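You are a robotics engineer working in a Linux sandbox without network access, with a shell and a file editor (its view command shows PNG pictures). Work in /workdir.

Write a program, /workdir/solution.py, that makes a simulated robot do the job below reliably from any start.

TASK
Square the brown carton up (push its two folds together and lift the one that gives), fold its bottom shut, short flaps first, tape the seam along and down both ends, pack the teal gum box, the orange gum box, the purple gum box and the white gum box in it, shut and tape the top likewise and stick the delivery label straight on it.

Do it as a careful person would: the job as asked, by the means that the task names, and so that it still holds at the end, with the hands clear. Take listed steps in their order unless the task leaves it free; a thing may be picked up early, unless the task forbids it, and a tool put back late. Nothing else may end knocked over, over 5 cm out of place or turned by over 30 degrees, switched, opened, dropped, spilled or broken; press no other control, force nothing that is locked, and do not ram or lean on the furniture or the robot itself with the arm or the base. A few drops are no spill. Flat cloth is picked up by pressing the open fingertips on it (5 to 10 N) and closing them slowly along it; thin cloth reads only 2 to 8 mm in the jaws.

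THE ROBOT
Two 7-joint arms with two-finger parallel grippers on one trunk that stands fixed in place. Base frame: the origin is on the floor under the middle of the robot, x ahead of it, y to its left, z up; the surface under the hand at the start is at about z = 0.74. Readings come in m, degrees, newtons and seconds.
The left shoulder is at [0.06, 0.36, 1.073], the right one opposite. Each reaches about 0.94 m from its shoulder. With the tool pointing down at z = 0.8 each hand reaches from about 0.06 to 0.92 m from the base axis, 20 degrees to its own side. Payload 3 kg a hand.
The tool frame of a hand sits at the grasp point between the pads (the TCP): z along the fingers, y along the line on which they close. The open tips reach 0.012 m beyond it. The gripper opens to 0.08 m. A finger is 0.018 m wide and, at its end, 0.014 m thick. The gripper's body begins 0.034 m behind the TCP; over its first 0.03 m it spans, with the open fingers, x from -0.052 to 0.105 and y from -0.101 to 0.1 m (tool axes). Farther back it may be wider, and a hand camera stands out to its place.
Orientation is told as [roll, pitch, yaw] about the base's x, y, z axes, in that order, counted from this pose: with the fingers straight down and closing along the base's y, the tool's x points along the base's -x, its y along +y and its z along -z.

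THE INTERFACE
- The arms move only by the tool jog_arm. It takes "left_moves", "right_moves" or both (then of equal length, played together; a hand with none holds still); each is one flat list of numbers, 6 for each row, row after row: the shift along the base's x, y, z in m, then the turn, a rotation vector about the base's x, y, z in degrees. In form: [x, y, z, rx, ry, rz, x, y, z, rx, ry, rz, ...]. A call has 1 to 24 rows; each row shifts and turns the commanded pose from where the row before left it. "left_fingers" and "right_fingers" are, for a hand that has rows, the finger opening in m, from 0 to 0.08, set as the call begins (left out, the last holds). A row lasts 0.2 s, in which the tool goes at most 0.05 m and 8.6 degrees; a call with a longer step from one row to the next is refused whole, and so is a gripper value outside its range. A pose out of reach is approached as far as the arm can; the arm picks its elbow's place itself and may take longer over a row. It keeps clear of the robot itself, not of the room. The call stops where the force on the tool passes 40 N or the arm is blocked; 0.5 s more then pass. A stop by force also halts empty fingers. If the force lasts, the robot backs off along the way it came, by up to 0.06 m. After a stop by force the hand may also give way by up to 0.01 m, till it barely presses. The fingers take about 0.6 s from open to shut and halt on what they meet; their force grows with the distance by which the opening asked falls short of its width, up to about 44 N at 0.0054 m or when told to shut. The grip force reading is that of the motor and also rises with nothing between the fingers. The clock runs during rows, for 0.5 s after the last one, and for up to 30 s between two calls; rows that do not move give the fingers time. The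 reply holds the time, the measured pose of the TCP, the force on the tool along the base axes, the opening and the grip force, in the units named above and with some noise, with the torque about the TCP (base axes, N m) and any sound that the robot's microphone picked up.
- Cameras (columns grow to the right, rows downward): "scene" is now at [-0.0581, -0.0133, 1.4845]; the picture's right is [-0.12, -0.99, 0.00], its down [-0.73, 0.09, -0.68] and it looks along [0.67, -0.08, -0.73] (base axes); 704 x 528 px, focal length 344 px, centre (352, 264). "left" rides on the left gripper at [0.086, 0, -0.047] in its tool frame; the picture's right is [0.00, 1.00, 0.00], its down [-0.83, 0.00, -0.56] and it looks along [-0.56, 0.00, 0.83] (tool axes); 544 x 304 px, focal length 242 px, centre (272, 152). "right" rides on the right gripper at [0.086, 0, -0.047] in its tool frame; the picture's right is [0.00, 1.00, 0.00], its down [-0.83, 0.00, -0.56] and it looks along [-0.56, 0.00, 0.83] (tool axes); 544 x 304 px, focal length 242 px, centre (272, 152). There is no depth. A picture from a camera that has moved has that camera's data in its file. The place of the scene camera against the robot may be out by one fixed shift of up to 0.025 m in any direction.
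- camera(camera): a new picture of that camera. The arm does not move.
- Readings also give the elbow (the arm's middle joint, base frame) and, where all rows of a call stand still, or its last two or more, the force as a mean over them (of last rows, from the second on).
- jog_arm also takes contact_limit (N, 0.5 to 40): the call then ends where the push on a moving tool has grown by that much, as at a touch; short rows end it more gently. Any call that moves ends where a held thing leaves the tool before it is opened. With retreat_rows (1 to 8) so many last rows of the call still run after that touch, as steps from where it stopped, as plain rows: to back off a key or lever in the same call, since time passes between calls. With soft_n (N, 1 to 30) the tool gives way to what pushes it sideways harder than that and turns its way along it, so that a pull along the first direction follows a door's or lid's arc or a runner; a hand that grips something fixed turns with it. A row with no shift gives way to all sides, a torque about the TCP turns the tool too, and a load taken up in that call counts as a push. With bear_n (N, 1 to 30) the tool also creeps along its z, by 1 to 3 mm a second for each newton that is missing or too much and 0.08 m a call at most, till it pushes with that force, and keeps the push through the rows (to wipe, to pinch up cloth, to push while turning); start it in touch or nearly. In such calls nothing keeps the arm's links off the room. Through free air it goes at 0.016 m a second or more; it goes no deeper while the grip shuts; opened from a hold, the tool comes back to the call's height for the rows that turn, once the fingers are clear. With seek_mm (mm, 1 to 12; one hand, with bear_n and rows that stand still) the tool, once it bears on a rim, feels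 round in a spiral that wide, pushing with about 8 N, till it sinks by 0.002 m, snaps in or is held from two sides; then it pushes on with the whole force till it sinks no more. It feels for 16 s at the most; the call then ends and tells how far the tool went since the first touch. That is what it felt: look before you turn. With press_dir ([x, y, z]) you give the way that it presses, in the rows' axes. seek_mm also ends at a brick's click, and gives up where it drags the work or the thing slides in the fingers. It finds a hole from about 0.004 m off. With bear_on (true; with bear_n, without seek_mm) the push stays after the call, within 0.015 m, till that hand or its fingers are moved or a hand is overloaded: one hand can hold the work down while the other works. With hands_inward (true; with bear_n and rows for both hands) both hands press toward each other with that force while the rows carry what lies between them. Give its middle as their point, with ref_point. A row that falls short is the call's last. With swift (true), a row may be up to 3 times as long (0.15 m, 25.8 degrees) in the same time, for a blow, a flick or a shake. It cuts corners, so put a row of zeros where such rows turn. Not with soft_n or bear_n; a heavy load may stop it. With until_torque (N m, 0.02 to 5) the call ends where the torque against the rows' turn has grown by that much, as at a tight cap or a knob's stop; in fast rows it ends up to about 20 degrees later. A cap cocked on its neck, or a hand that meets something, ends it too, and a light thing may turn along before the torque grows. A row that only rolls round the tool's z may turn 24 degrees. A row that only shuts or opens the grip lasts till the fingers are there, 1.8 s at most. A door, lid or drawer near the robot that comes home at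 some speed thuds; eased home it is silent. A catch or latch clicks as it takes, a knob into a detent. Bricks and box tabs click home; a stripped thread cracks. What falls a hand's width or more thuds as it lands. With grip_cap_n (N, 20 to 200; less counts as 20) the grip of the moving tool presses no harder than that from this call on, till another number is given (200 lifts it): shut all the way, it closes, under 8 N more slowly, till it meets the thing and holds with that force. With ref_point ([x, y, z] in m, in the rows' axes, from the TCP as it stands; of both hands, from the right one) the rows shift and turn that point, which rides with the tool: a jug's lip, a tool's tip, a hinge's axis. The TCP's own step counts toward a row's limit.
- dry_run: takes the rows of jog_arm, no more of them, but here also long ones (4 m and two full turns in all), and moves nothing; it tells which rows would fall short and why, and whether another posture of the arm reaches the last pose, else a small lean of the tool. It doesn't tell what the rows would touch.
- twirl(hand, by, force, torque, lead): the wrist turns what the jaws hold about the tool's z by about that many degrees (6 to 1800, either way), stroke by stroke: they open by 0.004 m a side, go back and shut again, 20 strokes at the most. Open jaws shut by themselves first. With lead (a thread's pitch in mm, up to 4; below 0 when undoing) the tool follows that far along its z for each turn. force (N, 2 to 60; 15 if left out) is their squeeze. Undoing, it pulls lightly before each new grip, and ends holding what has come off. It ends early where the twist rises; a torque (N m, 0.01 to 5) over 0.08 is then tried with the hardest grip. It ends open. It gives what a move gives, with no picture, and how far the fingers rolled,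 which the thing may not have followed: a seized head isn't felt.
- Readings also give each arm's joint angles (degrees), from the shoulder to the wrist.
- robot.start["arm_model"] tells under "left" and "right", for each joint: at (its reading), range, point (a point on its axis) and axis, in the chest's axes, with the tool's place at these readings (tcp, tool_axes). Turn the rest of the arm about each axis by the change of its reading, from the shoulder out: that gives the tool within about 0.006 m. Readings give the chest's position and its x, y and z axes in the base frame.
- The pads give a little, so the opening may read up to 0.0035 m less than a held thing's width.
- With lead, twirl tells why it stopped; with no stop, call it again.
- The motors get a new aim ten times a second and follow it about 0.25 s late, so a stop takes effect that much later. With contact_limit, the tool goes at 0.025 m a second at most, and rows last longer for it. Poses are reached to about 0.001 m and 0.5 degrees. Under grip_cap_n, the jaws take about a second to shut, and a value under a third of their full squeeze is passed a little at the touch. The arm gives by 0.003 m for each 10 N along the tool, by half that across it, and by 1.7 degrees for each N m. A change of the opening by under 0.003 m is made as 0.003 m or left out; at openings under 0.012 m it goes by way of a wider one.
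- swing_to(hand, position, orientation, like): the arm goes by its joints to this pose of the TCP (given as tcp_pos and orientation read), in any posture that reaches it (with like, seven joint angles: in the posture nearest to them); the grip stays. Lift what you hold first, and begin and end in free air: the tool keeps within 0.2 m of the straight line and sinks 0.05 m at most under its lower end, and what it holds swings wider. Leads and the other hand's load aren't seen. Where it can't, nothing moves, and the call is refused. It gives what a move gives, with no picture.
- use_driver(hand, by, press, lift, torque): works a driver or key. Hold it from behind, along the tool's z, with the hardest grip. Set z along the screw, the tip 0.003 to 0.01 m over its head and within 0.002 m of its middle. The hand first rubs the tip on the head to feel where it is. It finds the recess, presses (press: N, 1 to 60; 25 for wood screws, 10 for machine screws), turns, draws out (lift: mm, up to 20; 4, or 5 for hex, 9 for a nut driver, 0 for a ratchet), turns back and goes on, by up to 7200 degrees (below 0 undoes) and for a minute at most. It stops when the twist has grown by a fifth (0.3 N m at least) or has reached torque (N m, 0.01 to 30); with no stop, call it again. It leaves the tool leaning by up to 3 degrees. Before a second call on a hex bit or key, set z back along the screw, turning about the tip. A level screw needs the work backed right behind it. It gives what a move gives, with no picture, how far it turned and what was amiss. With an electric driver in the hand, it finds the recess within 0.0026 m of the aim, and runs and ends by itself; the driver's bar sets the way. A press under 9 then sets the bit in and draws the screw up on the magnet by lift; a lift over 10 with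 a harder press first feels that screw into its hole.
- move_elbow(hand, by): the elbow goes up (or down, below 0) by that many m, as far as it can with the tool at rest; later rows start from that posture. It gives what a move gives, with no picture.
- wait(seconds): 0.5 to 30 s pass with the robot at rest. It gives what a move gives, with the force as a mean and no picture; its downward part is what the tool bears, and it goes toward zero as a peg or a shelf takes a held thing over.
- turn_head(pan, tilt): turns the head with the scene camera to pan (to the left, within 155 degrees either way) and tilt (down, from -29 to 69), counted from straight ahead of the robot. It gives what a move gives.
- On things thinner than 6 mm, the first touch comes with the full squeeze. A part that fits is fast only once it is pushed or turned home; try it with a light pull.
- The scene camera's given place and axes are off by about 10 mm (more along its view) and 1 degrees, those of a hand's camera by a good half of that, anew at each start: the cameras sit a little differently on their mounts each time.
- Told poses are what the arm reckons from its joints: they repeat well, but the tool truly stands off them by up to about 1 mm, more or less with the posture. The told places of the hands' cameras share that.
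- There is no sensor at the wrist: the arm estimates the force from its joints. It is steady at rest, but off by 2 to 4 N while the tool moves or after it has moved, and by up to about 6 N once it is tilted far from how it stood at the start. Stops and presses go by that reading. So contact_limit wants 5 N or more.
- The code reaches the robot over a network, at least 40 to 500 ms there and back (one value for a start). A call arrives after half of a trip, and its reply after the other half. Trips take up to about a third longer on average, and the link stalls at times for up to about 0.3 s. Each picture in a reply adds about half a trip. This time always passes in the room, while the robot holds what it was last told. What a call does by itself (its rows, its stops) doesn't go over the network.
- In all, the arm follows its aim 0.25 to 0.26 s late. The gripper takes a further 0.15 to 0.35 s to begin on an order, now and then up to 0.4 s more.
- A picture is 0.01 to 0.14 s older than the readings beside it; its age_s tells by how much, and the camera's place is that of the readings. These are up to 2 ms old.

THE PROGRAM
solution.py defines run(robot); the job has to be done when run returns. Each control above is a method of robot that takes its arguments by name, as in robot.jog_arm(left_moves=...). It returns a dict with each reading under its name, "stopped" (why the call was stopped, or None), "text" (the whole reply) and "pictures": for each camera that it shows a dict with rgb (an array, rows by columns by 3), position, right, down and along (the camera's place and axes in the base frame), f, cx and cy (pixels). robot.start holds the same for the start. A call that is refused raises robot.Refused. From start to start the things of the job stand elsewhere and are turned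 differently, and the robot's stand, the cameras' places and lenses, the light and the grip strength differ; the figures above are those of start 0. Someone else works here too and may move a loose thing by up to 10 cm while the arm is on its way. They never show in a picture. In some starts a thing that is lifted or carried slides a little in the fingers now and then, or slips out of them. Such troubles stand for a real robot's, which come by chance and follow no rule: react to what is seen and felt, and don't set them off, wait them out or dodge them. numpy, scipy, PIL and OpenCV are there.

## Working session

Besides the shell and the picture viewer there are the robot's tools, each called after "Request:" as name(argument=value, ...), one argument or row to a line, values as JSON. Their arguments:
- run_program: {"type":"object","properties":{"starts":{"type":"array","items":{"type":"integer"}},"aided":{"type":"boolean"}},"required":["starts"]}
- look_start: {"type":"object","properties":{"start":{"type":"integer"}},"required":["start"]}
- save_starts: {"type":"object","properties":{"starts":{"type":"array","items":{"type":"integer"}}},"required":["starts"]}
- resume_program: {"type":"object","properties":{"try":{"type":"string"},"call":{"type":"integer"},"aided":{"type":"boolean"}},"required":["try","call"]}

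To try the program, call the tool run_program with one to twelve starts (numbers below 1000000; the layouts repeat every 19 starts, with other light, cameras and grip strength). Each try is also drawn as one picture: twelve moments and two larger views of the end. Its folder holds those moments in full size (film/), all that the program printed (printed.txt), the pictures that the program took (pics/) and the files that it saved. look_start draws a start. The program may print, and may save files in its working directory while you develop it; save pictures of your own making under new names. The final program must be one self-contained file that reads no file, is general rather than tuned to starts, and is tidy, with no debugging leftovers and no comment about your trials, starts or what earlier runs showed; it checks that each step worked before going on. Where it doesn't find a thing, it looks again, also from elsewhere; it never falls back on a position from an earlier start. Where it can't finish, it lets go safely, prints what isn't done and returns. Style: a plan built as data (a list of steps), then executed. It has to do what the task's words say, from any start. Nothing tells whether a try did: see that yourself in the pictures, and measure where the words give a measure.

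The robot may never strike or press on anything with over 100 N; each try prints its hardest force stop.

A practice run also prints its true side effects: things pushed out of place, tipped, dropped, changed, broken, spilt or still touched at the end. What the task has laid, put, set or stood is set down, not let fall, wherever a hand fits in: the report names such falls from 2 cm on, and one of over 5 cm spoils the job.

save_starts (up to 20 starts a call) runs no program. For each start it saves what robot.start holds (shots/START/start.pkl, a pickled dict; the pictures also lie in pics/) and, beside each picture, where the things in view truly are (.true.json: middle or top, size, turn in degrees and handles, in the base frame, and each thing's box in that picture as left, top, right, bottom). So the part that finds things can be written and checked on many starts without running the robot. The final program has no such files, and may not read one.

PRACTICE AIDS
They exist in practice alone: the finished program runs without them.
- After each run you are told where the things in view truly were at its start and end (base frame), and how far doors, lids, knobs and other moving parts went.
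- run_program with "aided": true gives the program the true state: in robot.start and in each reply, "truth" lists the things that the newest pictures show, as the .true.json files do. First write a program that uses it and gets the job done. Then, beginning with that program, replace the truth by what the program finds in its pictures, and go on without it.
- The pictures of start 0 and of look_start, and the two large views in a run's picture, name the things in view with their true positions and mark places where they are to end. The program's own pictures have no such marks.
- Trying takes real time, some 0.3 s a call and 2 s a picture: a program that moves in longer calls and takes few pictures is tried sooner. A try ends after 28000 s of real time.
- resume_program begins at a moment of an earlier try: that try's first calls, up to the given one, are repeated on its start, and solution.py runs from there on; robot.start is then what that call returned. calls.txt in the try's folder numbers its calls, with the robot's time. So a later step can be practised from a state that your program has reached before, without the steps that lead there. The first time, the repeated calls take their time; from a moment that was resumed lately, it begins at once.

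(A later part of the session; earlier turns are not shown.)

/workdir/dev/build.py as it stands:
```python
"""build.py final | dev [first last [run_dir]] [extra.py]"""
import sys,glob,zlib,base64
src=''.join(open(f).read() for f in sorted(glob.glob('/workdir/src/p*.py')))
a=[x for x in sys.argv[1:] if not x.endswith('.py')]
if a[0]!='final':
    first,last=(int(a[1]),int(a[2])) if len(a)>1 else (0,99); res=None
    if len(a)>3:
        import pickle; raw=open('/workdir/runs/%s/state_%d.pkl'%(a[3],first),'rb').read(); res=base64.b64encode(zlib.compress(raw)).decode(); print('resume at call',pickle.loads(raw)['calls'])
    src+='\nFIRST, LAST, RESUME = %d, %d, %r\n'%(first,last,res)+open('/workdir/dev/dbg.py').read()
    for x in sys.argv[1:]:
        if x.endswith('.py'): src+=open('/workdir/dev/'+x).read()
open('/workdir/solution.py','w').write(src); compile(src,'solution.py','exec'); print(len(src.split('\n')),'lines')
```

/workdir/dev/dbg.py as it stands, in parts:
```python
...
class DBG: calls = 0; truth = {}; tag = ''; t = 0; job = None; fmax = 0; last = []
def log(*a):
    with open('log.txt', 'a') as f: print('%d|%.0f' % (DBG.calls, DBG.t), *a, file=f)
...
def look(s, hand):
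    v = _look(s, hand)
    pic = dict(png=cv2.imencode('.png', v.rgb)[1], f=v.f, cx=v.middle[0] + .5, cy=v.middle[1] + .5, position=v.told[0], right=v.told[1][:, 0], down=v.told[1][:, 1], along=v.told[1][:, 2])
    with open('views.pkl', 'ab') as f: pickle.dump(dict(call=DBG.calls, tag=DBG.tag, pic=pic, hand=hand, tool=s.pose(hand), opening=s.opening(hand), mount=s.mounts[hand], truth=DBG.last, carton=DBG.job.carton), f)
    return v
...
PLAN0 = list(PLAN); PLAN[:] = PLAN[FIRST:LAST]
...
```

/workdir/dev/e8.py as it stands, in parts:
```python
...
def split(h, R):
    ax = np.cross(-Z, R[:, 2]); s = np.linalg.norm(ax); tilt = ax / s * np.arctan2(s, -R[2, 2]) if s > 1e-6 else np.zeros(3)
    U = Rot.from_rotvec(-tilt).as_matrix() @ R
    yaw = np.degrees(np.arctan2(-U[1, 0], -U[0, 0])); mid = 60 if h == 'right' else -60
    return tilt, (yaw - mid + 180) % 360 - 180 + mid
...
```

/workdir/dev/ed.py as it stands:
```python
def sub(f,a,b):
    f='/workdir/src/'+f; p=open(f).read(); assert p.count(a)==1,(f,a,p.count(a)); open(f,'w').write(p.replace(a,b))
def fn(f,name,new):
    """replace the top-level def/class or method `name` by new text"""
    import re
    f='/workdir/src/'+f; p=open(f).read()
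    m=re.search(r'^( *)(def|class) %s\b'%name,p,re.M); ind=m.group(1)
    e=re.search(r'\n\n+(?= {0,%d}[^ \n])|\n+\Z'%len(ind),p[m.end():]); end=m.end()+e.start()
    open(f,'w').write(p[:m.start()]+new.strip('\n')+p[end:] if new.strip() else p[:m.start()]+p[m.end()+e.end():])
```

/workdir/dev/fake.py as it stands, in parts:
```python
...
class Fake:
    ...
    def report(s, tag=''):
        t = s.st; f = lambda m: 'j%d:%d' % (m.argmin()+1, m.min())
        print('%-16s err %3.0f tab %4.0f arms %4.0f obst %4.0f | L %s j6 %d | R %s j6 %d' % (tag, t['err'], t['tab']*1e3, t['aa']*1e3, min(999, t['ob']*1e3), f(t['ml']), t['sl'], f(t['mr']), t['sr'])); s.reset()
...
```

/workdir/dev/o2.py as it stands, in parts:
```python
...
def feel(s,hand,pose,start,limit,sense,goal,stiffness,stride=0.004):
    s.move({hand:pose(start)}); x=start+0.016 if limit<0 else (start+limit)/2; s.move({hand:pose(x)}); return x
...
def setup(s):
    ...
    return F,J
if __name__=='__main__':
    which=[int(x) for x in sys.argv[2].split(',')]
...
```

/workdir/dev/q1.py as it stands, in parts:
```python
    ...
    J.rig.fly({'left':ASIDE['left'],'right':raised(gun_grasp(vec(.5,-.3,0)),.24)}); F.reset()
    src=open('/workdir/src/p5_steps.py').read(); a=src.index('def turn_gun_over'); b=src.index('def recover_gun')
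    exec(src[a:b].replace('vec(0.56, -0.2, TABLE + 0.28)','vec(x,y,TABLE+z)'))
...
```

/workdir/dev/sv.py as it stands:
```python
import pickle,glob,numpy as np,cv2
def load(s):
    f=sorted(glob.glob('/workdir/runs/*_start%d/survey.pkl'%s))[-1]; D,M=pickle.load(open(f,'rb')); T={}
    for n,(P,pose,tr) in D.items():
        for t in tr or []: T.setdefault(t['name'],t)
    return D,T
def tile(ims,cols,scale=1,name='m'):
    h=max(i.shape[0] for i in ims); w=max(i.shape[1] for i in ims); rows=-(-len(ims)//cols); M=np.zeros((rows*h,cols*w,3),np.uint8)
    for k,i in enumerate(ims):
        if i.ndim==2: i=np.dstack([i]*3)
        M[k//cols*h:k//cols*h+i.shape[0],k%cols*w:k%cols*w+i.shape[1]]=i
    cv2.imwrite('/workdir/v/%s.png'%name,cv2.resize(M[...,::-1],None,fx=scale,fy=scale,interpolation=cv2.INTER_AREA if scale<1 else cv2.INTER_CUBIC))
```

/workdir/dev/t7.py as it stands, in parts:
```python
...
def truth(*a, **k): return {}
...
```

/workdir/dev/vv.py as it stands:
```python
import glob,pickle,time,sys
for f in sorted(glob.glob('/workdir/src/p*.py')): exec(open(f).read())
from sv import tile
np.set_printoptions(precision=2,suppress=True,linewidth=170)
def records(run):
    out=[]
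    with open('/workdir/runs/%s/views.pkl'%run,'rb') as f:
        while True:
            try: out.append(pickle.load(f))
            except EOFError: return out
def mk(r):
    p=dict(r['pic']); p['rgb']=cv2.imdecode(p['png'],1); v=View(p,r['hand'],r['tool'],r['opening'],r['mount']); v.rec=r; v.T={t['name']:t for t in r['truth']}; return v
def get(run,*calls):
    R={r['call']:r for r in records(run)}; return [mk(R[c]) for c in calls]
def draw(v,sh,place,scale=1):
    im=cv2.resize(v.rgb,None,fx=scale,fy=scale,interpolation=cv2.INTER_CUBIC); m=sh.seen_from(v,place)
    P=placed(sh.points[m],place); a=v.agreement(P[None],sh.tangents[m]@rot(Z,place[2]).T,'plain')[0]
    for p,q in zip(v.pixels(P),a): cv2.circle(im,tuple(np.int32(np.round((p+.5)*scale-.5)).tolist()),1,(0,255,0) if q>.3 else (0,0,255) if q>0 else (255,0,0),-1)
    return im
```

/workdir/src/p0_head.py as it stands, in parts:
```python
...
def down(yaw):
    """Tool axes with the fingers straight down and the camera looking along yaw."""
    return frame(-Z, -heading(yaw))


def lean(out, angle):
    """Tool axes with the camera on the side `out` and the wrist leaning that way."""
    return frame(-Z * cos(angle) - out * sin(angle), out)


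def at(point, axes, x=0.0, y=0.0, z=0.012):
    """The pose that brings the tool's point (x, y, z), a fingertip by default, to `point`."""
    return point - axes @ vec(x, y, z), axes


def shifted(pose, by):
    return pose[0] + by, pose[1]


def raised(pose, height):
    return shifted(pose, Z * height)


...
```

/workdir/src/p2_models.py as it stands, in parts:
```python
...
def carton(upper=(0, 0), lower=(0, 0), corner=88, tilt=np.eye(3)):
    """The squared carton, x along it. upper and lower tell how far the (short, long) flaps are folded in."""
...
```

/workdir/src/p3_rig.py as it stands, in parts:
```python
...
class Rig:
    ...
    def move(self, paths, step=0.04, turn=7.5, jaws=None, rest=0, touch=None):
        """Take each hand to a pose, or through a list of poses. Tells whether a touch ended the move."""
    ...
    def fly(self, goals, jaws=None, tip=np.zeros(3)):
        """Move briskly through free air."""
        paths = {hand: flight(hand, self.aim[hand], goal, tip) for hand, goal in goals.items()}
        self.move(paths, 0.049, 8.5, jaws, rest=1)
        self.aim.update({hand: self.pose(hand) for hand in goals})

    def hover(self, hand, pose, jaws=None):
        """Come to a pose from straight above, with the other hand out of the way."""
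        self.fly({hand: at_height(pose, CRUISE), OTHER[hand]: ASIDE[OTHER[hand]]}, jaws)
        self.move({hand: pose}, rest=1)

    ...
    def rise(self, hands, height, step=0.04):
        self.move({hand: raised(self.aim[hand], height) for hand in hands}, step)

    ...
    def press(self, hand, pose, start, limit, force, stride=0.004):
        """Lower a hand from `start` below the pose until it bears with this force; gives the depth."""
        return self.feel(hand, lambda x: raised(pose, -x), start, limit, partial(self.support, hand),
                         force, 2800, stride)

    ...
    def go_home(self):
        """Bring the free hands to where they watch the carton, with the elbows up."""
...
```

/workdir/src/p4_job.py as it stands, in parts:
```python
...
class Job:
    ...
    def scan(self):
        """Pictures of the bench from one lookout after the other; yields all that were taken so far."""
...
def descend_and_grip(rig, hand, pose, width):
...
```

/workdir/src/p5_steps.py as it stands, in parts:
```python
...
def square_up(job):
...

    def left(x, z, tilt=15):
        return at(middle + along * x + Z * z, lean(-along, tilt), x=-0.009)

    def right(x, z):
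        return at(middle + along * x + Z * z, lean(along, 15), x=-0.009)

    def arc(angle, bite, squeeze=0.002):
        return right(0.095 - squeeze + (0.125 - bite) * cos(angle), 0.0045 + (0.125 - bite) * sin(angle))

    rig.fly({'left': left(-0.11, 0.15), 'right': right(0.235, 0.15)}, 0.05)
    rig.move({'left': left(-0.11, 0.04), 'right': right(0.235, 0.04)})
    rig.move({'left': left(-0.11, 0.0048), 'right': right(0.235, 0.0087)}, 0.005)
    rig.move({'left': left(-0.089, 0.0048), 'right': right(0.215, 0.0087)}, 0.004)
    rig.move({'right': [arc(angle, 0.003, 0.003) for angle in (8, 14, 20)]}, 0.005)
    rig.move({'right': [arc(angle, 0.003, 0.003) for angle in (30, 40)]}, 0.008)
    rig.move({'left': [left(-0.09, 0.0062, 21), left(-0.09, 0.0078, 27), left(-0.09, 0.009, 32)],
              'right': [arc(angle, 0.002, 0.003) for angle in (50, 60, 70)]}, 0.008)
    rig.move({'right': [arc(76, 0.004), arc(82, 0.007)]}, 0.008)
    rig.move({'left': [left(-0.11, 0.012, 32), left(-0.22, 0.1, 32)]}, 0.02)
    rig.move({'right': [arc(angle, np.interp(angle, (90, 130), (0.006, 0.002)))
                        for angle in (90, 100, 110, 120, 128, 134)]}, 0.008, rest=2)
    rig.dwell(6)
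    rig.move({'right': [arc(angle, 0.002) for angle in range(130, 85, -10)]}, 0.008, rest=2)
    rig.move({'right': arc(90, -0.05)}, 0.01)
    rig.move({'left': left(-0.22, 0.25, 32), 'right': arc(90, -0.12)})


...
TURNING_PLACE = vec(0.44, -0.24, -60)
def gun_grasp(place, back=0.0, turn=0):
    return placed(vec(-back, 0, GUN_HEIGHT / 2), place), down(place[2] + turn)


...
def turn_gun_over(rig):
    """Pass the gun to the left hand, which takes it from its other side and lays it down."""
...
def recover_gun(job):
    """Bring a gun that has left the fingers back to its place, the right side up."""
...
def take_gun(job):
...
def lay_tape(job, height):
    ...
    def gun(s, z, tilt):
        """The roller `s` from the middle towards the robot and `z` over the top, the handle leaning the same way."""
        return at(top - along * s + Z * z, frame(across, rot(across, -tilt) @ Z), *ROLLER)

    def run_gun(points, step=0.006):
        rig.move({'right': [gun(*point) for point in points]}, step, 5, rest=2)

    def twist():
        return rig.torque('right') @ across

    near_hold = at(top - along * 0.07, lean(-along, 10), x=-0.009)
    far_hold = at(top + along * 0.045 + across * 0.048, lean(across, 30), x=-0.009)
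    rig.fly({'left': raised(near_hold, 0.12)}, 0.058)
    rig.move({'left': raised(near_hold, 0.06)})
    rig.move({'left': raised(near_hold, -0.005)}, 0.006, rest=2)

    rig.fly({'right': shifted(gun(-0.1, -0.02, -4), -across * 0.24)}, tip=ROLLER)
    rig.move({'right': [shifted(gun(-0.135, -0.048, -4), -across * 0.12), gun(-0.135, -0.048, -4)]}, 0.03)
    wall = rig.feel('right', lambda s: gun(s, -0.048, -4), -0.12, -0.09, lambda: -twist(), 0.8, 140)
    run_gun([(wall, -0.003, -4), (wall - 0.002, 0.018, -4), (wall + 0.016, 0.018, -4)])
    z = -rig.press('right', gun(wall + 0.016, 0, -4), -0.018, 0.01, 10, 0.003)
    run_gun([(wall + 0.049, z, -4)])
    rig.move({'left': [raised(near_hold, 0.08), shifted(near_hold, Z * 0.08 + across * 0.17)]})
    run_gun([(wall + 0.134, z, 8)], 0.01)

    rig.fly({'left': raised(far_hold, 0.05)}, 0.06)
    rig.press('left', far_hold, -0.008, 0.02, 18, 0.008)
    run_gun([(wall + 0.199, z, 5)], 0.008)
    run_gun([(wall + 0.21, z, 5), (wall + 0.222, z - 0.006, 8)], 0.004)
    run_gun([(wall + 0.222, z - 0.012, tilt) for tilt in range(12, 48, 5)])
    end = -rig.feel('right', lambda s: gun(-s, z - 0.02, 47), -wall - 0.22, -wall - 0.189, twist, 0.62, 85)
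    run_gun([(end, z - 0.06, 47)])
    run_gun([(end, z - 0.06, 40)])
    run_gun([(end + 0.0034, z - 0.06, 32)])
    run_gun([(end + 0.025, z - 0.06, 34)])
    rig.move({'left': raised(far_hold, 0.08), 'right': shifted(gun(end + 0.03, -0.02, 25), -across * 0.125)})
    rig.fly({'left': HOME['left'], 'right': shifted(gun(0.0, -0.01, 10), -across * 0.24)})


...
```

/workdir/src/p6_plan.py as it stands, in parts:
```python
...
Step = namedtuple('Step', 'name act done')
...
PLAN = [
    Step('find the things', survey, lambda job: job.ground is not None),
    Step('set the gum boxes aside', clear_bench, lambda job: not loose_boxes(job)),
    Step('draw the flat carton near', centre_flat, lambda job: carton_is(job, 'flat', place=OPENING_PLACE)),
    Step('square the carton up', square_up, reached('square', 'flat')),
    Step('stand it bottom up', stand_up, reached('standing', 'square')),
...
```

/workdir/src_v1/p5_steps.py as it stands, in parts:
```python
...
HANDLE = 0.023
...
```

```bash
cd /workdir/dev
cat > a.py <<'E'
from ed import *
sub('p5_steps.py','''    def left(x, z, tilt=15):''','''    def left(x, z, tilt=12):''')
sub('p5_steps.py','''left(-0.11, 0.0048), 'right': right(0.235, 0.0087)''','''left(-0.11, 0.0054), 'right': right(0.235, 0.009)''')
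sub('p5_steps.py','''left(-0.089, 0.0048), 'right': right(0.215, 0.0087)''','''left(-0.089, 0.0054), 'right': right(0.215, 0.009)''')
sub('p5_steps.py','''[left(-0.09, 0.0062, 21), left(-0.09, 0.0078, 27), left(-0.09, 0.009, 32)]''','''[left(-0.09, 0.0078, 20), left(-0.09, 0.0096, 27), left(-0.09, 0.011, 32)]''')
sub('p5_steps.py','''[left(-0.11, 0.012, 32), left(-0.22, 0.1, 32)]''','''[left(-0.102, 0.016, 32), left(-0.125, 0.06, 32), left(-0.22, 0.1, 32)]''')
sub('p5_steps.py','''    wall = rig.feel('right', lambda s: gun(s, -0.048, -4), -0.12, -0.09, lambda: -twist(), 0.8, 140)
    run_gun([(wall, -0.003, -4), (wall - 0.002, 0.018, -4), (wall + 0.016, 0.018, -4)])''','''    wall = rig.feel('right', lambda s: gun(s, -0.048, -4), -0.12, -0.09, lambda: -twist(), 0.6, 140) + 0.0015
    run_gun([(wall + 0.002, -0.048, -4), (wall + 0.005, -0.003, -4), (wall - 0.002, 0.018, -4), (wall + 0.016, 0.018, -4)])''')
sub('p5_steps.py','''    end = -rig.feel('right', lambda s: gun(-s, z - 0.02, 47), -wall - 0.22, -wall - 0.189, twist, 0.62, 85)
    run_gun([(end, z - 0.06, 47)])
    run_gun([(end, z - 0.06, 40)])
    run_gun([(end + 0.0034, z - 0.06, 32)])
    run_gun([(end + 0.025, z - 0.06, 34)])
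    rig.move({'left': raised(far_hold, 0.08), 'right': shifted(gun(end + 0.03, -0.02, 25), -across * 0.125)})''',
'''    rig.move({'left': [raised(side_hold, 0.03), raised(far_hold, 0.03)]}, jaws=0.07)
    rig.press('left', far_hold, -0.006, 0.02, 20, 0.008)
    end = -rig.feel('right', lambda s: gun(-s, z - 0.02, 47), -wall - 0.22, -wall - 0.189, twist, 0.42, 100) - 0.002
    run_gun([(end, z - 0.02, 47), (end - 0.003, z - 0.03, 47), (end - 0.003, z - 0.06, 47)])
    run_gun([(end, z - 0.06, 40), (end + 0.0034, z - 0.06, 32)])
    run_gun([(end + 0.025, z - 0.06, 34)])
    rig.move({'left': raised(far_hold, 0.08), 'right': shifted(gun(end + 0.03, -0.02, 25), -across * 0.125)})''')
sub('p5_steps.py','''    far_hold = at(top + along * 0.045 + across * 0.048, lean(across, 30), x=-0.009)
''','''    side_hold = at(top + along * 0.045 + across * 0.048, lean(across, 30), x=-0.009)
    far_hold = shifted(near_hold, along * 0.14)
''')
sub('p5_steps.py','''    rig.fly({'left': raised(far_hold, 0.05)}, 0.06)
    rig.press('left', far_hold, -0.008, 0.02, 18, 0.008)''','''    rig.fly({'left': raised(side_hold, 0.05)}, 0.06)
    rig.press('left', side_hold, -0.008, 0.02, 18, 0.008)''')
sub('p5_steps.py','''    rig.move({'left': [raised(side_hold, 0.03), raised(far_hold, 0.03)]}, jaws=0.07)''','''    rig.move({'left': [raised(side_hold, 0.04), raised(far_hold, 0.04)]})''')
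E
python3 a.py; python3 o2.py '[12,3]' 3,8,19 2>&1 | cut -c1-200; sed -n 1,60p fake.py | cut -c1-200
```

```text
== start 12
3 square the ca  err   0 tab    2 arms  115 obst  214 | L j4:23 j6 7 | R j4:21 j6 15
8 tape the bott  err   0 tab   63 arms   43 obst   84 | L j4:20 j6 21 | R j4:6 j6 22
19 tape the top  err   0 tab   63 arms   34 obst   62 | L j4:17 j6 13 | R j4:8 j6 22
== start 3
3 square the ca  err   0 tab    2 arms  115 obst  128 | L j4:23 j6 7 | R j4:21 j6 15
8 tape the bott  err   0 tab   63 arms   43 obst  102 | L j4:19 j6 21 | R j4:6 j6 19
19 tape the top  err   0 tab   63 arms   34 obst   81 | L j4:17 j6 13 | R j4:8 j6 19
import numpy as np, pickle
from kin import Arm
from scipy.spatial.transform import Rotation as Rot
from scipy.spatial.distance import cdist
R0 = np.diag([-1.0, 1.0, -1.0])
def boxpts(x, y, z, d=0.012):
    g = [np.linspace(a, b, max(2, int((b-a)/d)+1)) for a, b in (x, y, z)]
    P = np.stack(np.meshgrid(*g, indexing='ij'), -1).reshape(-1, 3)
    return P[(np.isclose(P, [x[0], y[0], z[0]]) | np.isclose(P, [x[1], y[1], z[1]])).any(1)]
th = np.linspace(0, 2*np.pi, 16, endpoint=False)
BODY = np.vstack([boxpts((-.02,.02),(-.1,.1),(-.1,-.034)), boxpts((-.052,-.03),(-.016,.016),(-.08,-.046)), boxpts((.075,.107),(-.016,.016),(-.083,-.05))] + [np.c_[.044*np.cos(th), .044*np.sin(th), 0*t
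def capsule(P):
    return np.vstack([P[3] + (P[4]-P[3])*f for f in np.linspace(0, 1, 12)] + [P[4] + (P[6] + (P[6]-P[6])*0 - P[4])*0.0] )
class Fake:
    class Refused(Exception): pass
    def __init__(s):
        s.a = {h: Arm(h) for h in ('left', 'right')}; s.cmd = {h: (a.tcp.copy(), a.R.copy()) for h, a in s.a.items()}; s.w = dict(left=.08, right=.08)
        s.start = s.reply(); s.obst = None; s.reset()
    def swing_to(s, hand, position, orientation, like):
        a = s.a[hand]; a.q = np.radians(like); s.cmd[hand] = (np.array(position), Rot.from_euler('xyz', orientation, degrees=True).as_matrix() @ R0); a.solve(*s.cmd[hand], 40, np.radians(like)); retur
    def wait(s, **k): return s.reply()
    def reset(s): s.st = dict(sl=999, sr=999, err=0, tab=9, aa=9, ob=9, ml=np.full(7, 999.), mr=np.full(7, 999.))
    def reply(s):
        r = dict(stopped=None, text='', time=0)
        for h, (p, R) in s.cmd.items():
            r[h+'_tcp_pos'] = p; r[h+'_orientation'] = Rot.from_matrix(R @ R0.T).as_euler('xyz', degrees=True); r[h+'_contact_force'] = np.zeros(3); r[h+'_opening'] = s.w[h]
            r[h+'_wrist_torque'] = np.zeros(3); r[h+'_joint angles'] = np.degrees(s.a[h].q); r[h+'_grasp_force'] = 0
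        return r
    def check(s):
        pts = {}; sph = {}
        for h, a in s.a.items():
            p, R = s.cmd[h]; e = a.solve(p, R, 6); s.st['err'] = max(s.st['err'], e[0], e[1])
            s.st['m'+h[0]] = np.minimum(s.st['m'+h[0]], np.degrees(np.minimum(a.q - a.lo, a.hi - a.q)))
            s.st['s'+h[0]] = min(s.st['s'+h[0]], np.degrees(a.q[5])); pts[h] = p + BODY @ R.T; P = a.P; top = p - R[:, 2]*0.207
            sph[h] = np.vstack([P[3] + (P[4]-P[3])*f for f in np.linspace(0, 1, 12)] + [top, top - R[:, 2]*0.03])
            s.st['tab'] = min(s.st['tab'], pts[h][:, 2].min() - .74, sph[h][:, 2].min() - .06 - .74)
            if s.obst: s.st['ob'] = min(s.st['ob'], s.obst(pts[h]).min(), s.obst(sph[h]).min() - .06)
        s.st['aa'] = min(s.st['aa'], cdist(pts['left'], pts['right']).min(), cdist(pts['left'], sph['right']).min()-.06, cdist(sph['left'], pts['right']).min()-.06, cdist(sph['left'], sph['right']).mi
    def jog_arm(s, left_moves=None, right_moves=None, left_fingers=None, right_fingers=None, **kw):
        mv = {h: np.reshape(m, (-1, 6)) for h, m in (('left', left_moves), ('right', right_moves)) if m is not None}
        for i in range(len(next(iter(mv.values())))):
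            for h, m in mv.items():
                p, R = s.cmd[h]; s.cmd[h] = (p + m[i, :3], Rot.from_rotvec(m[i, 3:], degrees=True).as_matrix() @ R)
            if any(np.any(m[i]) for m in mv.values()): s.check()
        return s.reply()
    def report(s, tag=''):
        t = s.st; f = lambda m: 'j%d:%d' % (m.argmin()+1, m.min())
        print('%-16s err %3.0f tab %4.0f arms %4.0f obst %4.0f | L %s j6 %d | R %s j6 %d' % (tag, t['err'], t['tab']*1e3, t['aa']*1e3, min(999, t['ob']*1e3), f(t['ml']), t['sl'], f(t['mr']), t['sr']))
def boxsdf(c, R, half):
    def f(P):
        q = np.abs((P - c) @ R) - half; return np.linalg.norm(np.maximum(q, 0), axis=1) + np.minimum(q.max(1), 0)
    return f
```

```bash
cd /workdir/dev; cat > a.py <<'E'
from ed import *
sub('p5_steps.py','''    far_hold = shifted(near_hold, along * 0.14)
''','''    far_hold = at(top + along * 0.075, down(job.carton[2]))
''')
E
python3 a.py; cat > x4.py <<'E'
def fliptest(job):
    rig = job.rig; job.tested = True
    take_gun(job); rig.rise(['right'], .17)
    turn_gun_over(rig)
    for v in job.scan(): pass
    rig.go_home()
    job.rig.hover('right', raised(gun_grasp(TURNING_PLACE), 0.16), 0.06); rig.look('right')
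    t = DBG.truth['red tape gun']; log(t)
    descend_and_grip(rig, 'right', gun_grasp(TURNING_PLACE), HANDLE)
    rig.rise(['right'], .24, .03)
    turn_gun_over(rig)
    job.gun_away = True
    recover_gun(job)
PLAN.append(Step('gun test', fliptest, lambda job: hasattr(job, 'tested'))); PLAN0.append(PLAN[-1])
E
python3 build.py dev 0 1 x4.py; cat > a.py <<'E'
exec(open('o2.py').read().split("if __name__")[0])
for s in (12,3,0):
    F,J=setup(s); J.rig.go_home(); take_gun(J); J.rig.rise(['right'],.17); F.report('take'); turn_gun_over(J.rig); F.report('turn')
    J.rig.hover('right', raised(gun_grasp(TURNING_PLACE), 0.16), 0.06); descend_and_grip(J.rig, 'right', gun_grasp(TURNING_PLACE), HANDLE); F.report('again')
E
python3 a.py
```

```text
1642 lines
take             err   0 tab   63 arms  115 obst  185 | L j4:28 j6 61 | R j4:27 j6 22
turn             err   0 tab   63 arms   68 obst  165 | L j4:31 j6 14 | R j4:29 j6 51
again            err   0 tab   63 arms  163 obst  276 | L j4:26 j6 58 | R j4:17 j6 8
take             err   0 tab   63 arms  115 obst  292 | L j4:28 j6 61 | R j4:18 j6 19
turn             err   0 tab   63 arms   68 obst  189 | L j4:31 j6 14 | R j4:21 j6 49
again            err   0 tab   63 arms  163 obst  175 | L j4:26 j6 58 | R j4:17 j6 8
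take             err   0 tab   63 arms  115 obst  292 | L j4:28 j6 61 | R j4:31 j6 24
turn             err   0 tab   63 arms   68 obst  165 | L j4:31 j6 14 | R j4:31 j6 52
again            err   0 tab   63 arms  163 obst  231 | L j4:26 j6 58 | R j4:17 j6 9<string>:102: UserWarning: Gimbal lock detected. Setting third angle to zero since it is not possible to uniquely determine all angles.
```

Request:
run_program(
  starts=[3,12,5,1],
  aided=true,
)

```text
start 3: the program ran to its end; ended at 55 s after 24 calls; force stops 0; side effects: none; picture: runs/046_start3/film.png
truly, at the start (base frame, m): brown carton middle [0.653, -0.061, 0.742], turned -76.0 degrees; teal gum box middle [0.477, 0.094, 0.758], turned 33.0 degrees; brown carton inside top [0.612, -0.071, 0.806], turned -76.0 degrees; orange gum box middle [0.573, 0.171, 0.758], turned 32.0 degrees; purple gum box middle [0.684, 0.135, 0.758], turned -26.0 degrees; white gum box middle [0.645, 0.266, 0.758], turned 107.0 degrees; delivery label middle [0.763, 0.193, 0.815], turned -80.0 degrees; brown carton front bottom flap middle [0.576, -0.081, 0.742], turned to 0.0 degrees (shut 90.0, open 0.0); brown carton left bottom flap middle [0.571, -0.048, 0.748], turned to 0.0 degrees (shut 90.0, open 0.0); brown carton back bottom flap middle [0.607, -0.202, 0.75], turned to 0.0 degrees (shut 90.0, open 0.0); brown carton left wall middle [0.645, -0.029, 0.748], turned to 2.0 degrees (shut 90.0, open 0.0); brown carton back wall middle [0.684, -0.182, 0.75], turned to 178.0 degrees (shut 90.0, open 0.0); brown carton left top flap middle [0.719, -0.01, 0.748], turned to 0.0 degrees (shut 90.0, open 0.0); brown carton front top flap middle [0.731, -0.041, 0.742], turned to 0.0 degrees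 (shut 90.0, open 0.0); brown carton back top flap middle [0.762, -0.162, 0.75], turned to 0.0 degrees (shut 90.0, open 0.0); white lead middle [0.591, 0.38, 0.743]
truly, at the end (base frame, m): brown carton middle [0.653, -0.061, 0.742], turned -76.0 degrees; teal gum box middle [0.477, 0.094, 0.758], turned 33.0 degrees; brown carton inside top [0.612, -0.071, 0.806], turned -76.0 degrees; orange gum box middle [0.573, 0.171, 0.758], turned 32.0 degrees; purple gum box middle [0.684, 0.135, 0.758], turned -26.0 degrees; white gum box middle [0.645, 0.266, 0.758], turned 107.0 degrees; delivery label middle [0.763, 0.193, 0.815], turned -80.0 degrees; brown carton left bottom flap middle [0.571, -0.048, 0.748], turned to 0.0 degrees (shut 90.0, open 0.0); brown carton front bottom flap middle [0.576, -0.081, 0.742], turned to 0.0 degrees (shut 90.0, open 0.0); brown carton back bottom flap middle [0.607, -0.202, 0.75], turned to 0.0 degrees (shut 90.0, open 0.0); brown carton left wall middle [0.645, -0.029, 0.748], turned to 2.0 degrees (shut 90.0, open 0.0)
truly, parts that move: brown carton front bottom flap turns from 90 (shut) to 0 (open) degrees: 0 at the start, 0 to 0 on the way, 0 at the end; brown carton left bottom flap turns from 90 (shut) to 0 (open) degrees: 0 at the start, 0 to 0 on the way, 0 at the end; brown carton back bottom flap turns from 90 (shut) to 0 (open) degrees: 0 at the start, 0 to 0 on the way, 0 at the end; brown carton left wall turns from 90 (shut) to 0 (open) degrees: 2 at the start, 2 to 2 on the way, 2 at the end; brown carton back wall turns from 90 (shut) to 0 (open) degrees: 178 at the start, 178 to 178 on the way, 178 at the end; brown carton left top flap turns from 90 (shut) to 0 (open) degrees: 0 at the start, 0 to 0 on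 the way, 0 at the end; brown carton front top flap turns from 90 (shut) to 0 (open) degrees: 0 at the start, 0 to 0 on the way, 0 at the end; brown carton back top flap turns from 90 (shut) to 0 (open) degrees: 0 at the start, 0 to 0 on the way, 0 at the end
gun test: stopped in row 4 (right hand): the held thing left the tool; the commanded pose is now the measured one
The carton is packed, taped and labelled.

start 12: the program ran to its end; ended at 128 s after 65 calls; force stops 0; side effects: none; picture: runs/046_start12/film.png
truly, at the start (base frame, m): brown carton middle [0.502, -0.188, 0.742], turned -103.0 degrees; teal gum box middle [0.551, 0.181, 0.758], turned -148.0 degrees; brown carton inside top [0.462, -0.178, 0.806], turned -103.0 degrees; orange gum box middle [0.712, -0.143, 0.758], turned 179.0 degrees; purple gum box middle [0.425, 0.114, 0.758], turned -144.0 degrees; white gum box middle [0.624, 0.057, 0.758], turned -74.0 degrees; delivery label middle [0.799, 0.067, 0.815], turned -87.0 degrees; brown carton front top flap middle [0.58, -0.206, 0.742], turned to 0.0 degrees (shut 90.0, open 0.0); brown carton left top flap middle [0.584, -0.174, 0.748], turned to 0.0 degrees (shut 90.0, open 0.0); brown carton back top flap middle [0.552, -0.328, 0.75], turned to 0.0 degrees (shut 90.0, open 0.0); brown carton left wall middle [0.51, -0.156, 0.748], turned to 2.0 degrees (shut 90.0, open 0.0); brown carton back wall middle [0.474, -0.309, 0.75], turned to 178.0 degrees (shut 90.0, open 0.0); brown carton left bottom flap middle [0.436, -0.139, 0.748], turned to 0.0 degrees (shut 90.0, open 0.0); brown carton front bottom flap middle [0.425, -0.17, 0.742], turned to 0.0 degrees (shut 90.0, open 0.0); brown carton back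 bottom flap middle [0.396, -0.291, 0.75], turned to 0.0 degrees (shut 90.0, open 0.0); white lead middle [0.591, 0.28, 0.743]
truly, at the end (base frame, m): brown carton middle [0.503, -0.188, 0.745], turned -103.0 degrees; teal gum box middle [0.551, 0.181, 0.758], turned -148.0 degrees; brown carton inside top [0.461, -0.181, 0.809], turned -103.0 degrees; orange gum box middle [0.712, -0.143, 0.758], turned 179.0 degrees; purple gum box middle [0.425, 0.114, 0.758], turned -144.0 degrees; white gum box middle [0.624, 0.057, 0.758], turned -74.0 degrees; delivery label middle [0.799, 0.067, 0.815], turned -87.0 degrees; brown carton left bottom flap middle [0.436, -0.139, 0.752], turned to 0.5 degrees (shut 90.0, open 0.0); brown carton front bottom flap middle [0.425, -0.17, 0.745], turned to -0.1 degrees (shut 90.0, open 0.0); brown carton left wall middle [0.51, -0.157, 0.752], turned to 2.0 degrees (shut 90.0, open 0.0); red tape gun middle [0.451, -0.287, 0.778], turned -60.0 degrees; brown carton left top flap middle [0.584, -0.174, 0.752], turned to 0.0 degrees (shut 90.0, open 0.0); brown carton back bottom flap middle [0.396, -0.292, 0.749], turned to 0.0 degrees (shut 90.0, open 0.0); brown carton back wall middle [0.474, -0.31, 0.749], turned to 178.0 degrees (shut 90.0, open 0.0); brown carton front top flap middle [0.581, -0.207, 0.745], turned to 0.0 degrees (shut 90.0, open 0.0); brown carton back top flap middle [0.552, -0.328, 0.749], turned to 0.5 degrees (shut 90.0, open 0.0)
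truly, parts that move: brown carton front top flap turns from 90 (shut) to 0 (open) degrees: 0 at the start, 0 to 0 on the way, 0 at the end; brown carton left top flap turns from 90 (shut) to 0 (open) degrees: 0 at the start, 0 to 0 on the way, 0 at the end; brown carton back top flap turns from 90 (shut) to 0 (open) degrees: 0 at the start, 0 to 0.5 on the way, 0.5 at the end; brown carton left wall turns from 90 (shut) to 0 (open) degrees: 2 at the start, 2 to 2 on the way, 2 at the end; brown carton back wall turns from 90 (shut) to 0 (open) degrees: 178 at the start, 178 to 178 on the way, 178 at the end; brown carton left bottom flap turns from 90 (shut) to 0 (open) degrees: 0 at the start, 0 to 0.6 on the way, 0.5 at the end; brown carton front bottom flap turns from 90 (shut) to 0 (open) degrees: 0 at the start, -0.1 to 0 on the way, -0.1 at the end; brown carton back bottom flap turns from 90 (shut) to 0 (open) degrees: 0 at the start, 0 to 0 on the way, 0 at the end
gun test: the fingers met something on the way down
The carton is packed, taped and labelled.

start 5: the program ran to its end; ended at 140 s after 66 calls; force stops 0; side effects: none; picture: runs/046_start5/film.png
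truly, at the start (base frame, m): brown carton middle [0.613, 0.023, 0.742], turned -119.0 degrees; teal gum box middle [0.517, 0.208, 0.758], turned 47.0 degrees; brown carton inside top [0.577, 0.044, 0.806], turned -119.0 degrees; orange gum box middle [0.694, 0.181, 0.758], turned -90.0 degrees; purple gum box middle [0.793, 0.1, 0.758], turned 126.0 degrees; white gum box middle [0.677, 0.281, 0.758], turned 6.0 degrees; delivery label middle [0.875, 0.169, 0.815], turned -82.0 degrees; brown carton back top flap middle [0.622, -0.125, 0.75], turned to 0.0 degrees (shut 90.0, open 0.0); brown carton back wall middle [0.552, -0.086, 0.75], turned to 178.0 degrees (shut 90.0, open 0.0); brown carton back bottom flap middle [0.482, -0.047, 0.75], turned to 0.0 degrees (shut 90.0, open 0.0); brown carton front top flap middle [0.683, -0.016, 0.742], turned to 0.0 degrees (shut 90.0, open 0.0); white lead middle [0.691, 0.38, 0.743]; brown carton left top flap middle [0.696, 0.014, 0.748], turned to 0.0 degrees (shut 90.0, open 0.0); brown carton left wall middle [0.629, 0.051, 0.748], turned to 2.0 degrees (shut 90.0, open 0.0); brown carton front bottom flap middle [0.544, 0.062, 0.742], turned to 0.0 degrees (shut 90.0, open 0.0); brown carton left bottom flap middle [0.563, 0.089, 0.748], turned to 0.0 degrees (shut 90.0, open 0.0)
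truly, at the end (base frame, m): teal gum box middle [0.517, 0.208, 0.758], turned 47.0 degrees; brown carton inside top [0.577, 0.044, 0.806], turned -119.0 degrees; orange gum box middle [0.694, 0.181, 0.758], turned -90.0 degrees; purple gum box middle [0.793, 0.1, 0.758], turned 126.0 degrees; white gum box middle [0.677, 0.281, 0.758], turned 6.0 degrees; delivery label middle [0.875, 0.169, 0.815], turned -82.0 degrees; brown carton back bottom flap middle [0.482, -0.047, 0.75], turned to 0.0 degrees (shut 90.0, open 0.0); red tape gun middle [0.447, -0.282, 0.767], turned -62.0 degrees; brown carton right wall middle [0.536, -0.114, 0.744], turned to 2.0 degrees (shut 90.0, open 0.0); brown carton back wall middle [0.552, -0.086, 0.75], turned to 178.0 degrees (shut 90.0, open 0.0); brown carton left bottom flap middle [0.563, 0.089, 0.748], turned to 0.0 degrees (shut 90.0, open 0.0); brown carton front bottom flap middle [0.544, 0.062, 0.742], turned to 0.0 degrees (shut 90.0, open 0.0); brown carton back top flap middle [0.622, -0.125, 0.75], turned to 0.0 degrees (shut 90.0, open 0.0); brown carton left wall middle [0.629, 0.051, 0.748], turned to 2.0 degrees (shut 90.0, open 0.0)
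truly, parts that move: brown carton back top flap turns from 90 (shut) to 0 (open) degrees: 0 at the start, 0 to 0 on the way, 0 at the end; brown carton back wall turns from 90 (shut) to 0 (open) degrees: 178 at the start, 178 to 178 on the way, 178 at the end; brown carton back bottom flap turns from 90 (shut) to 0 (open) degrees: 0 at the start, 0 to 0 on the way, 0 at the end; brown carton front top flap turns from 90 (shut) to 0 (open) degrees: 0 at the start, 0 to 0 on the way, 0 at the end; brown carton left top flap turns from 90 (shut) to 0 (open) degrees: 0 at the start, 0 to 0 on the way, 0 at the end; brown carton left wall turns from 90 (shut) to 0 (open) degrees: 2 at the start, 2 to 2 on the way, 2 at the end; brown carton front bottom flap turns from 90 (shut) to 0 (open) degrees: 0 at the start, 0 to 0 on the way, 0 at the end; brown carton left bottom flap turns from 90 (shut) to 0 (open) degrees: 0 at the start, 0 to 0 on the way, 0 at the end
gun test: the fingers met something on the way down
The carton is packed, taped and labelled.

start 1: the program ran to its end; ended at 135 s after 66 calls; force stops 0; side effects: none; picture: runs/046_start1/film.png
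truly, at the start (base frame, m): brown carton middle [0.737, -0.069, 0.742], turned -105.0 degrees; teal gum box middle [0.686, 0.171, 0.758], turned 138.0 degrees; brown carton inside top [0.697, -0.058, 0.806], turned -105.0 degrees; orange gum box middle [0.575, 0.024, 0.758], turned 177.0 degrees; purple gum box middle [0.804, 0.109, 0.758], turned -92.0 degrees; white gum box middle [0.53, 0.203, 0.758], turned 27.0 degrees; delivery label middle [0.881, 0.177, 0.815], turned -82.0 degrees; brown carton back bottom flap middle [0.627, -0.168, 0.75], turned to 0.0 degrees (shut 90.0, open 0.0); brown carton back wall middle [0.704, -0.189, 0.75], turned to 178.0 degrees (shut 90.0, open 0.0); brown carton front bottom flap middle [0.66, -0.048, 0.742], turned to 0.0 degrees (shut 90.0, open 0.0); brown carton left bottom flap middle [0.672, -0.017, 0.748], turned to 0.0 degrees (shut 90.0, open 0.0); brown carton left wall middle [0.746, -0.037, 0.748], turned to 2.0 degrees (shut 90.0, open 0.0); brown carton back top flap middle [0.782, -0.211, 0.75], turned to 0.0 degrees (shut 90.0, open 0.0); red tape gun middle [0.652, -0.373, 0.769], turned -22.0 degrees; brown carton front top flap middle [0.815, -0.09, 0.742], turned to 0.0 degrees (shut 90.0, open 0.0); brown carton left top flap middle [0.819, -0.058, 0.748], turned to 0.0 degrees (shut 90.0, open 0.0)
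truly, at the end (base frame, m): teal gum box middle [0.686, 0.171, 0.758], turned 138.0 degrees; brown carton inside top [0.697, -0.058, 0.806], turned -105.0 degrees; orange gum box middle [0.575, 0.024, 0.758], turned 177.0 degrees; purple gum box middle [0.804, 0.109, 0.758], turned -92.0 degrees; white gum box middle [0.53, 0.203, 0.758], turned 27.0 degrees; delivery label middle [0.881, 0.177, 0.815], turned -82.0 degrees; red tape gun middle [0.446, -0.282, 0.767], turned -62.0 degrees; brown carton back bottom flap middle [0.627, -0.168, 0.75], turned to 0.0 degrees (shut 90.0, open 0.0)
truly, parts that move: brown carton back bottom flap turns from 90 (shut) to 0 (open) degrees: 0 at the start, 0 to 0 on the way, 0 at the end; brown carton back wall turns from 90 (shut) to 0 (open) degrees: 178 at the start, 178 to 178 on the way, 178 at the end; brown carton front bottom flap turns from 90 (shut) to 0 (open) degrees: 0 at the start, 0 to 0 on the way, 0 at the end; brown carton left bottom flap turns from 90 (shut) to 0 (open) degrees: 0 at the start, 0 to 0 on the way, 0 at the end; brown carton left wall turns from 90 (shut) to 0 (open) degrees: 2 at the start, 2 to 2 on the way, 2 at the end; brown carton back top flap turns from 90 (shut) to 0 (open) degrees: 0 at the start, 0 to 0 on the way, 0 at the end; brown carton front top flap turns from 90 (shut) to 0 (open) degrees: 0 at the start, 0 to 0 on the way, 0 at the end; brown carton left top flap turns from 90 (shut) to 0 (open) degrees: 0 at the start, 0 to 0 on the way, 0 at the end
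gun test: the fingers met something on the way down
The carton is packed, taped and labelled.
```

```bash
cd /workdir/dev; tail -n 12 ../runs/046_start5/log.txt | cut -c1-200 | head -6; tail -22 ../runs/046_start5/trace.txt | cut -c1-170; cat > a.py <<'E'
exec(open('vv.py').read())
R=records('046_start5'); print([(r['call'],r['hand'][0]) for r in R])
V=[mk(r) for r in R[-13:]]
tile([V[k].rgb for k in (12,1,3,9,11,2)],2)
E
python3 a.py
```

```text
14|16 == 23 gun test
39|98    moved red tape gun [-209.  166.   -2.] -> [0.446, -0.282, 0.767] -60.0 176
61|128 {'name': 'red tape gun', 'centre': [0.446, -0.282, 0.767], 'size': [0.307, 0.125, 0.058], 'yaw': -60.0, 'tilt': 176, 'foot_top_z': [0.727, 0.808], 'handles': [[0.414, -0.193, 0.761]]}
63|132   stop: stopped in row 7 (right hand): the force on the tool changed by as much as was asked; the 
63|132 TROUBLE the fingers met something on the way down
66|140 END cpu 19
32 84 jog | l [428, -219, 800] F[0, -1, 0] T[0.1, -0.2, 0.1] w22.1 g29 j6=41 | r [420, -519, 1100] F[-1, 1, 0] T[-0.1, -0.3, -0.0] w60.0 g0 j6=66
33 86 jog | l [427, -218, 771] F[2, 0, 3] T[-0.1, -0.1, 0.2] w21.8 g29 j6=38 | r [420, -519, 1100] F[-1, 2, 0] T[-0.1, -0.3, 0.0] w60.0 g0 j6=66
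34 89 jog | l [427, -219, 770] F[1, 0, 1] T[0.1, -0.0, 0.2] w60.0 g0 j6=39 | r [420, -519, 1100] F[-1, 2, 0] T[-0.1, -0.3, 0.0] w60.0 g0 j6=66
35 91 jog | l [428, -218, 1040] F[1, -1, -1] T[0.3, 0.1, 0.2] w60.0 g0 j6=65 | r [420, -519, 1099] F[0, 1, 1] T[-0.1, -0.2, -0.0] w60.0 g0 j6=66
36 94 jog | l [426, 142, 1118] F[2, -2, 0] T[0.5, 0.2, 0.0] w79.9 g0 j6=64 | r [426, -141, 1117] F[0, 0, -1] T[0.0, -0.2, -0.1] w79.9 g0 j6=67
37 96 swi | l [428, 142, 1118] F[1, -1, 1] T[0.6, -0.0, 0.2] w79.9 g0 j6=67 | r [426, -141, 1117] F[1, 1, -1] T[0.0, -0.1, 0.0] w79.9 g0 j6=67
38 98 jog | l [485, 134, 1032] F[0, -1, 1] T[0.3, 0.2, -0.0] w79.9 g0 j6=51 | r [486, -315, 1033] F[1, 0, 0] T[-0.2, -0.0, -0.1] w79.9 g0 j6=53
41 101 jog | l [586, 117, 1068] F[1, 0, 0] T[0.1, 0.0, 0.0] w79.9 g0 j6=84 | r [586, -296, 1068] F[0, 2, 0] T[-0.3, -0.1, -0.1] w79.9 g0 j6=84
44 105 jog | l [587, 238, 1067] F[1, -2, 0] T[0.3, 0.2, 0.1] w79.9 g0 j6=52 | r [587, -418, 1068] F[0, 2, 2] T[0.0, -0.0, -0.1] w79.9 g0 j6=50
47 108 jog | l [606, 131, 1042] F[1, -1, 0] T[0.1, 0.3, 0.3] w79.9 g0 j6=43 | r [606, -311, 1042] F[1, 0, 1] T[-0.2, -0.2, 0.0] w79.9 g0 j6=31
50 112 jog | l [532, 355, 1106] F[0, -2, 1] T[0.4, -0.1, 0.2] w79.9 g0 j6=60 | r [532, -534, 1106] F[0, 1, -1] T[-0.1, -0.2, 0.0] w79.9 g0 j6=64
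53 116 jog | l [440, 260, 1100] F[1, 0, 1] T[0.2, 0.1, 0.1] w79.9 g0 j6=65 | r [440, -441, 1100] F[1, 0, 0] T[-0.0, -0.1, 0.2] w79.9 g0 j6=70
56 120 jog | l [427, 142, 1118] F[0, -2, 1] T[0.3, -0.1, 0.1] w79.9 g0 j6=68 | r [427, -142, 1118] F[-1, 1, -2] T[-0.1, -0.2, 0.1] w79.9 g0 j6=68
57 122 swi | l [427, 142, 1118] F[0, -2, 0] T[0.4, 0.1, 0.1] w79.9 g0 j6=66 | r [427, -142, 1118] F[-1, 1, -2] T[-0.1, -0.2, 0.0] w79.9 g0 j6=68
58 123 swi | l [427, 141, 1118] F[1, -2, 1] T[0.4, 0.1, 0.1] w79.9 g0 j6=66 | r [427, -143, 1118] F[0, 1, 0] T[-0.2, -0.1, -0.0] w79.9 g0 j6=66
59 126 jog | l [420, 520, 1100] F[1, -1, 0] T[0.3, 0.1, 0.1] w60.0 g0 j6=66 | r [439, -239, 1040] F[0, 0, 0] T[-0.1, 0.0, 0.0] w60.0 g0 j6=56
60 128 jog | l [419, 520, 1100] F[1, -3, 1] T[0.4, 0.1, 0.0] w60.0 g0 j6=66 | r [440, -240, 929] F[0, 1, 0] T[0.0, -0.1, 0.1] w60.0 g0 j6=35
62 130 jog | l [419, 520, 1100] F[1, -2, 1] T[0.3, 0.1, 0.0] w60.0 g0 j6=66 | r [440, -239, 829] F[0, 1, 1] T[0.1, -0.3, 0.0] w60.0 g0 j6=17
63 132 jog | l [419, 520, 1100] F[1, -2, 0] T[0.2, 0.1, 0.0] w60.0 g0 j6=66 | r [441, -239, 807] F[-1, 1, 2] T[-0.0, -0.0, 0.1] w60.0 g0 j6=14
64 134 jog | l [420, 520, 1100] F[1, -2, 0] T[0.2, 0.1, 0.0] w60.0 g0 j6=66 | r [440, -240, 836] F[1, 2, -1] T[-0.1, -0.1, -0.1] w60.0 g0 j6=18
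65 136 jog | l [420, 520, 1100] F[1, -1, 0] T[0.2, 0.1, -0.1] w60.0 g0 j6=66 | r [440, -240, 1040] F[1, 1, 1] T[-0.1, -0.0, -0.2] w60.0 g0 j6=55
66 140 jog | l [427, 141, 1119] F[0, -1, 1] T[0.3, 0.1, 0.1] w79.9 g0 j6=67 | r [426, -143, 1117] F[0, 1, 0] T[0.0, -0.1, -0.1] w79.9 g0 j6=67
[(4, 'l'), (5, 'r'), (7, 'l'), (8, 'r'), (10, 'l'), (11, 'r'), (13, 'l'), (14, 'r'), (17, 'r'), (39, 'l'), (40, 'r'), (42, 'l'), (43, 'r'), (45, 'l'), (46, 'r'), (48, 'l'), (49, 'r'), (51, 'l'), (52, 'r'), (54, 'l'), (55, 'r'), (61, 'r')]
```

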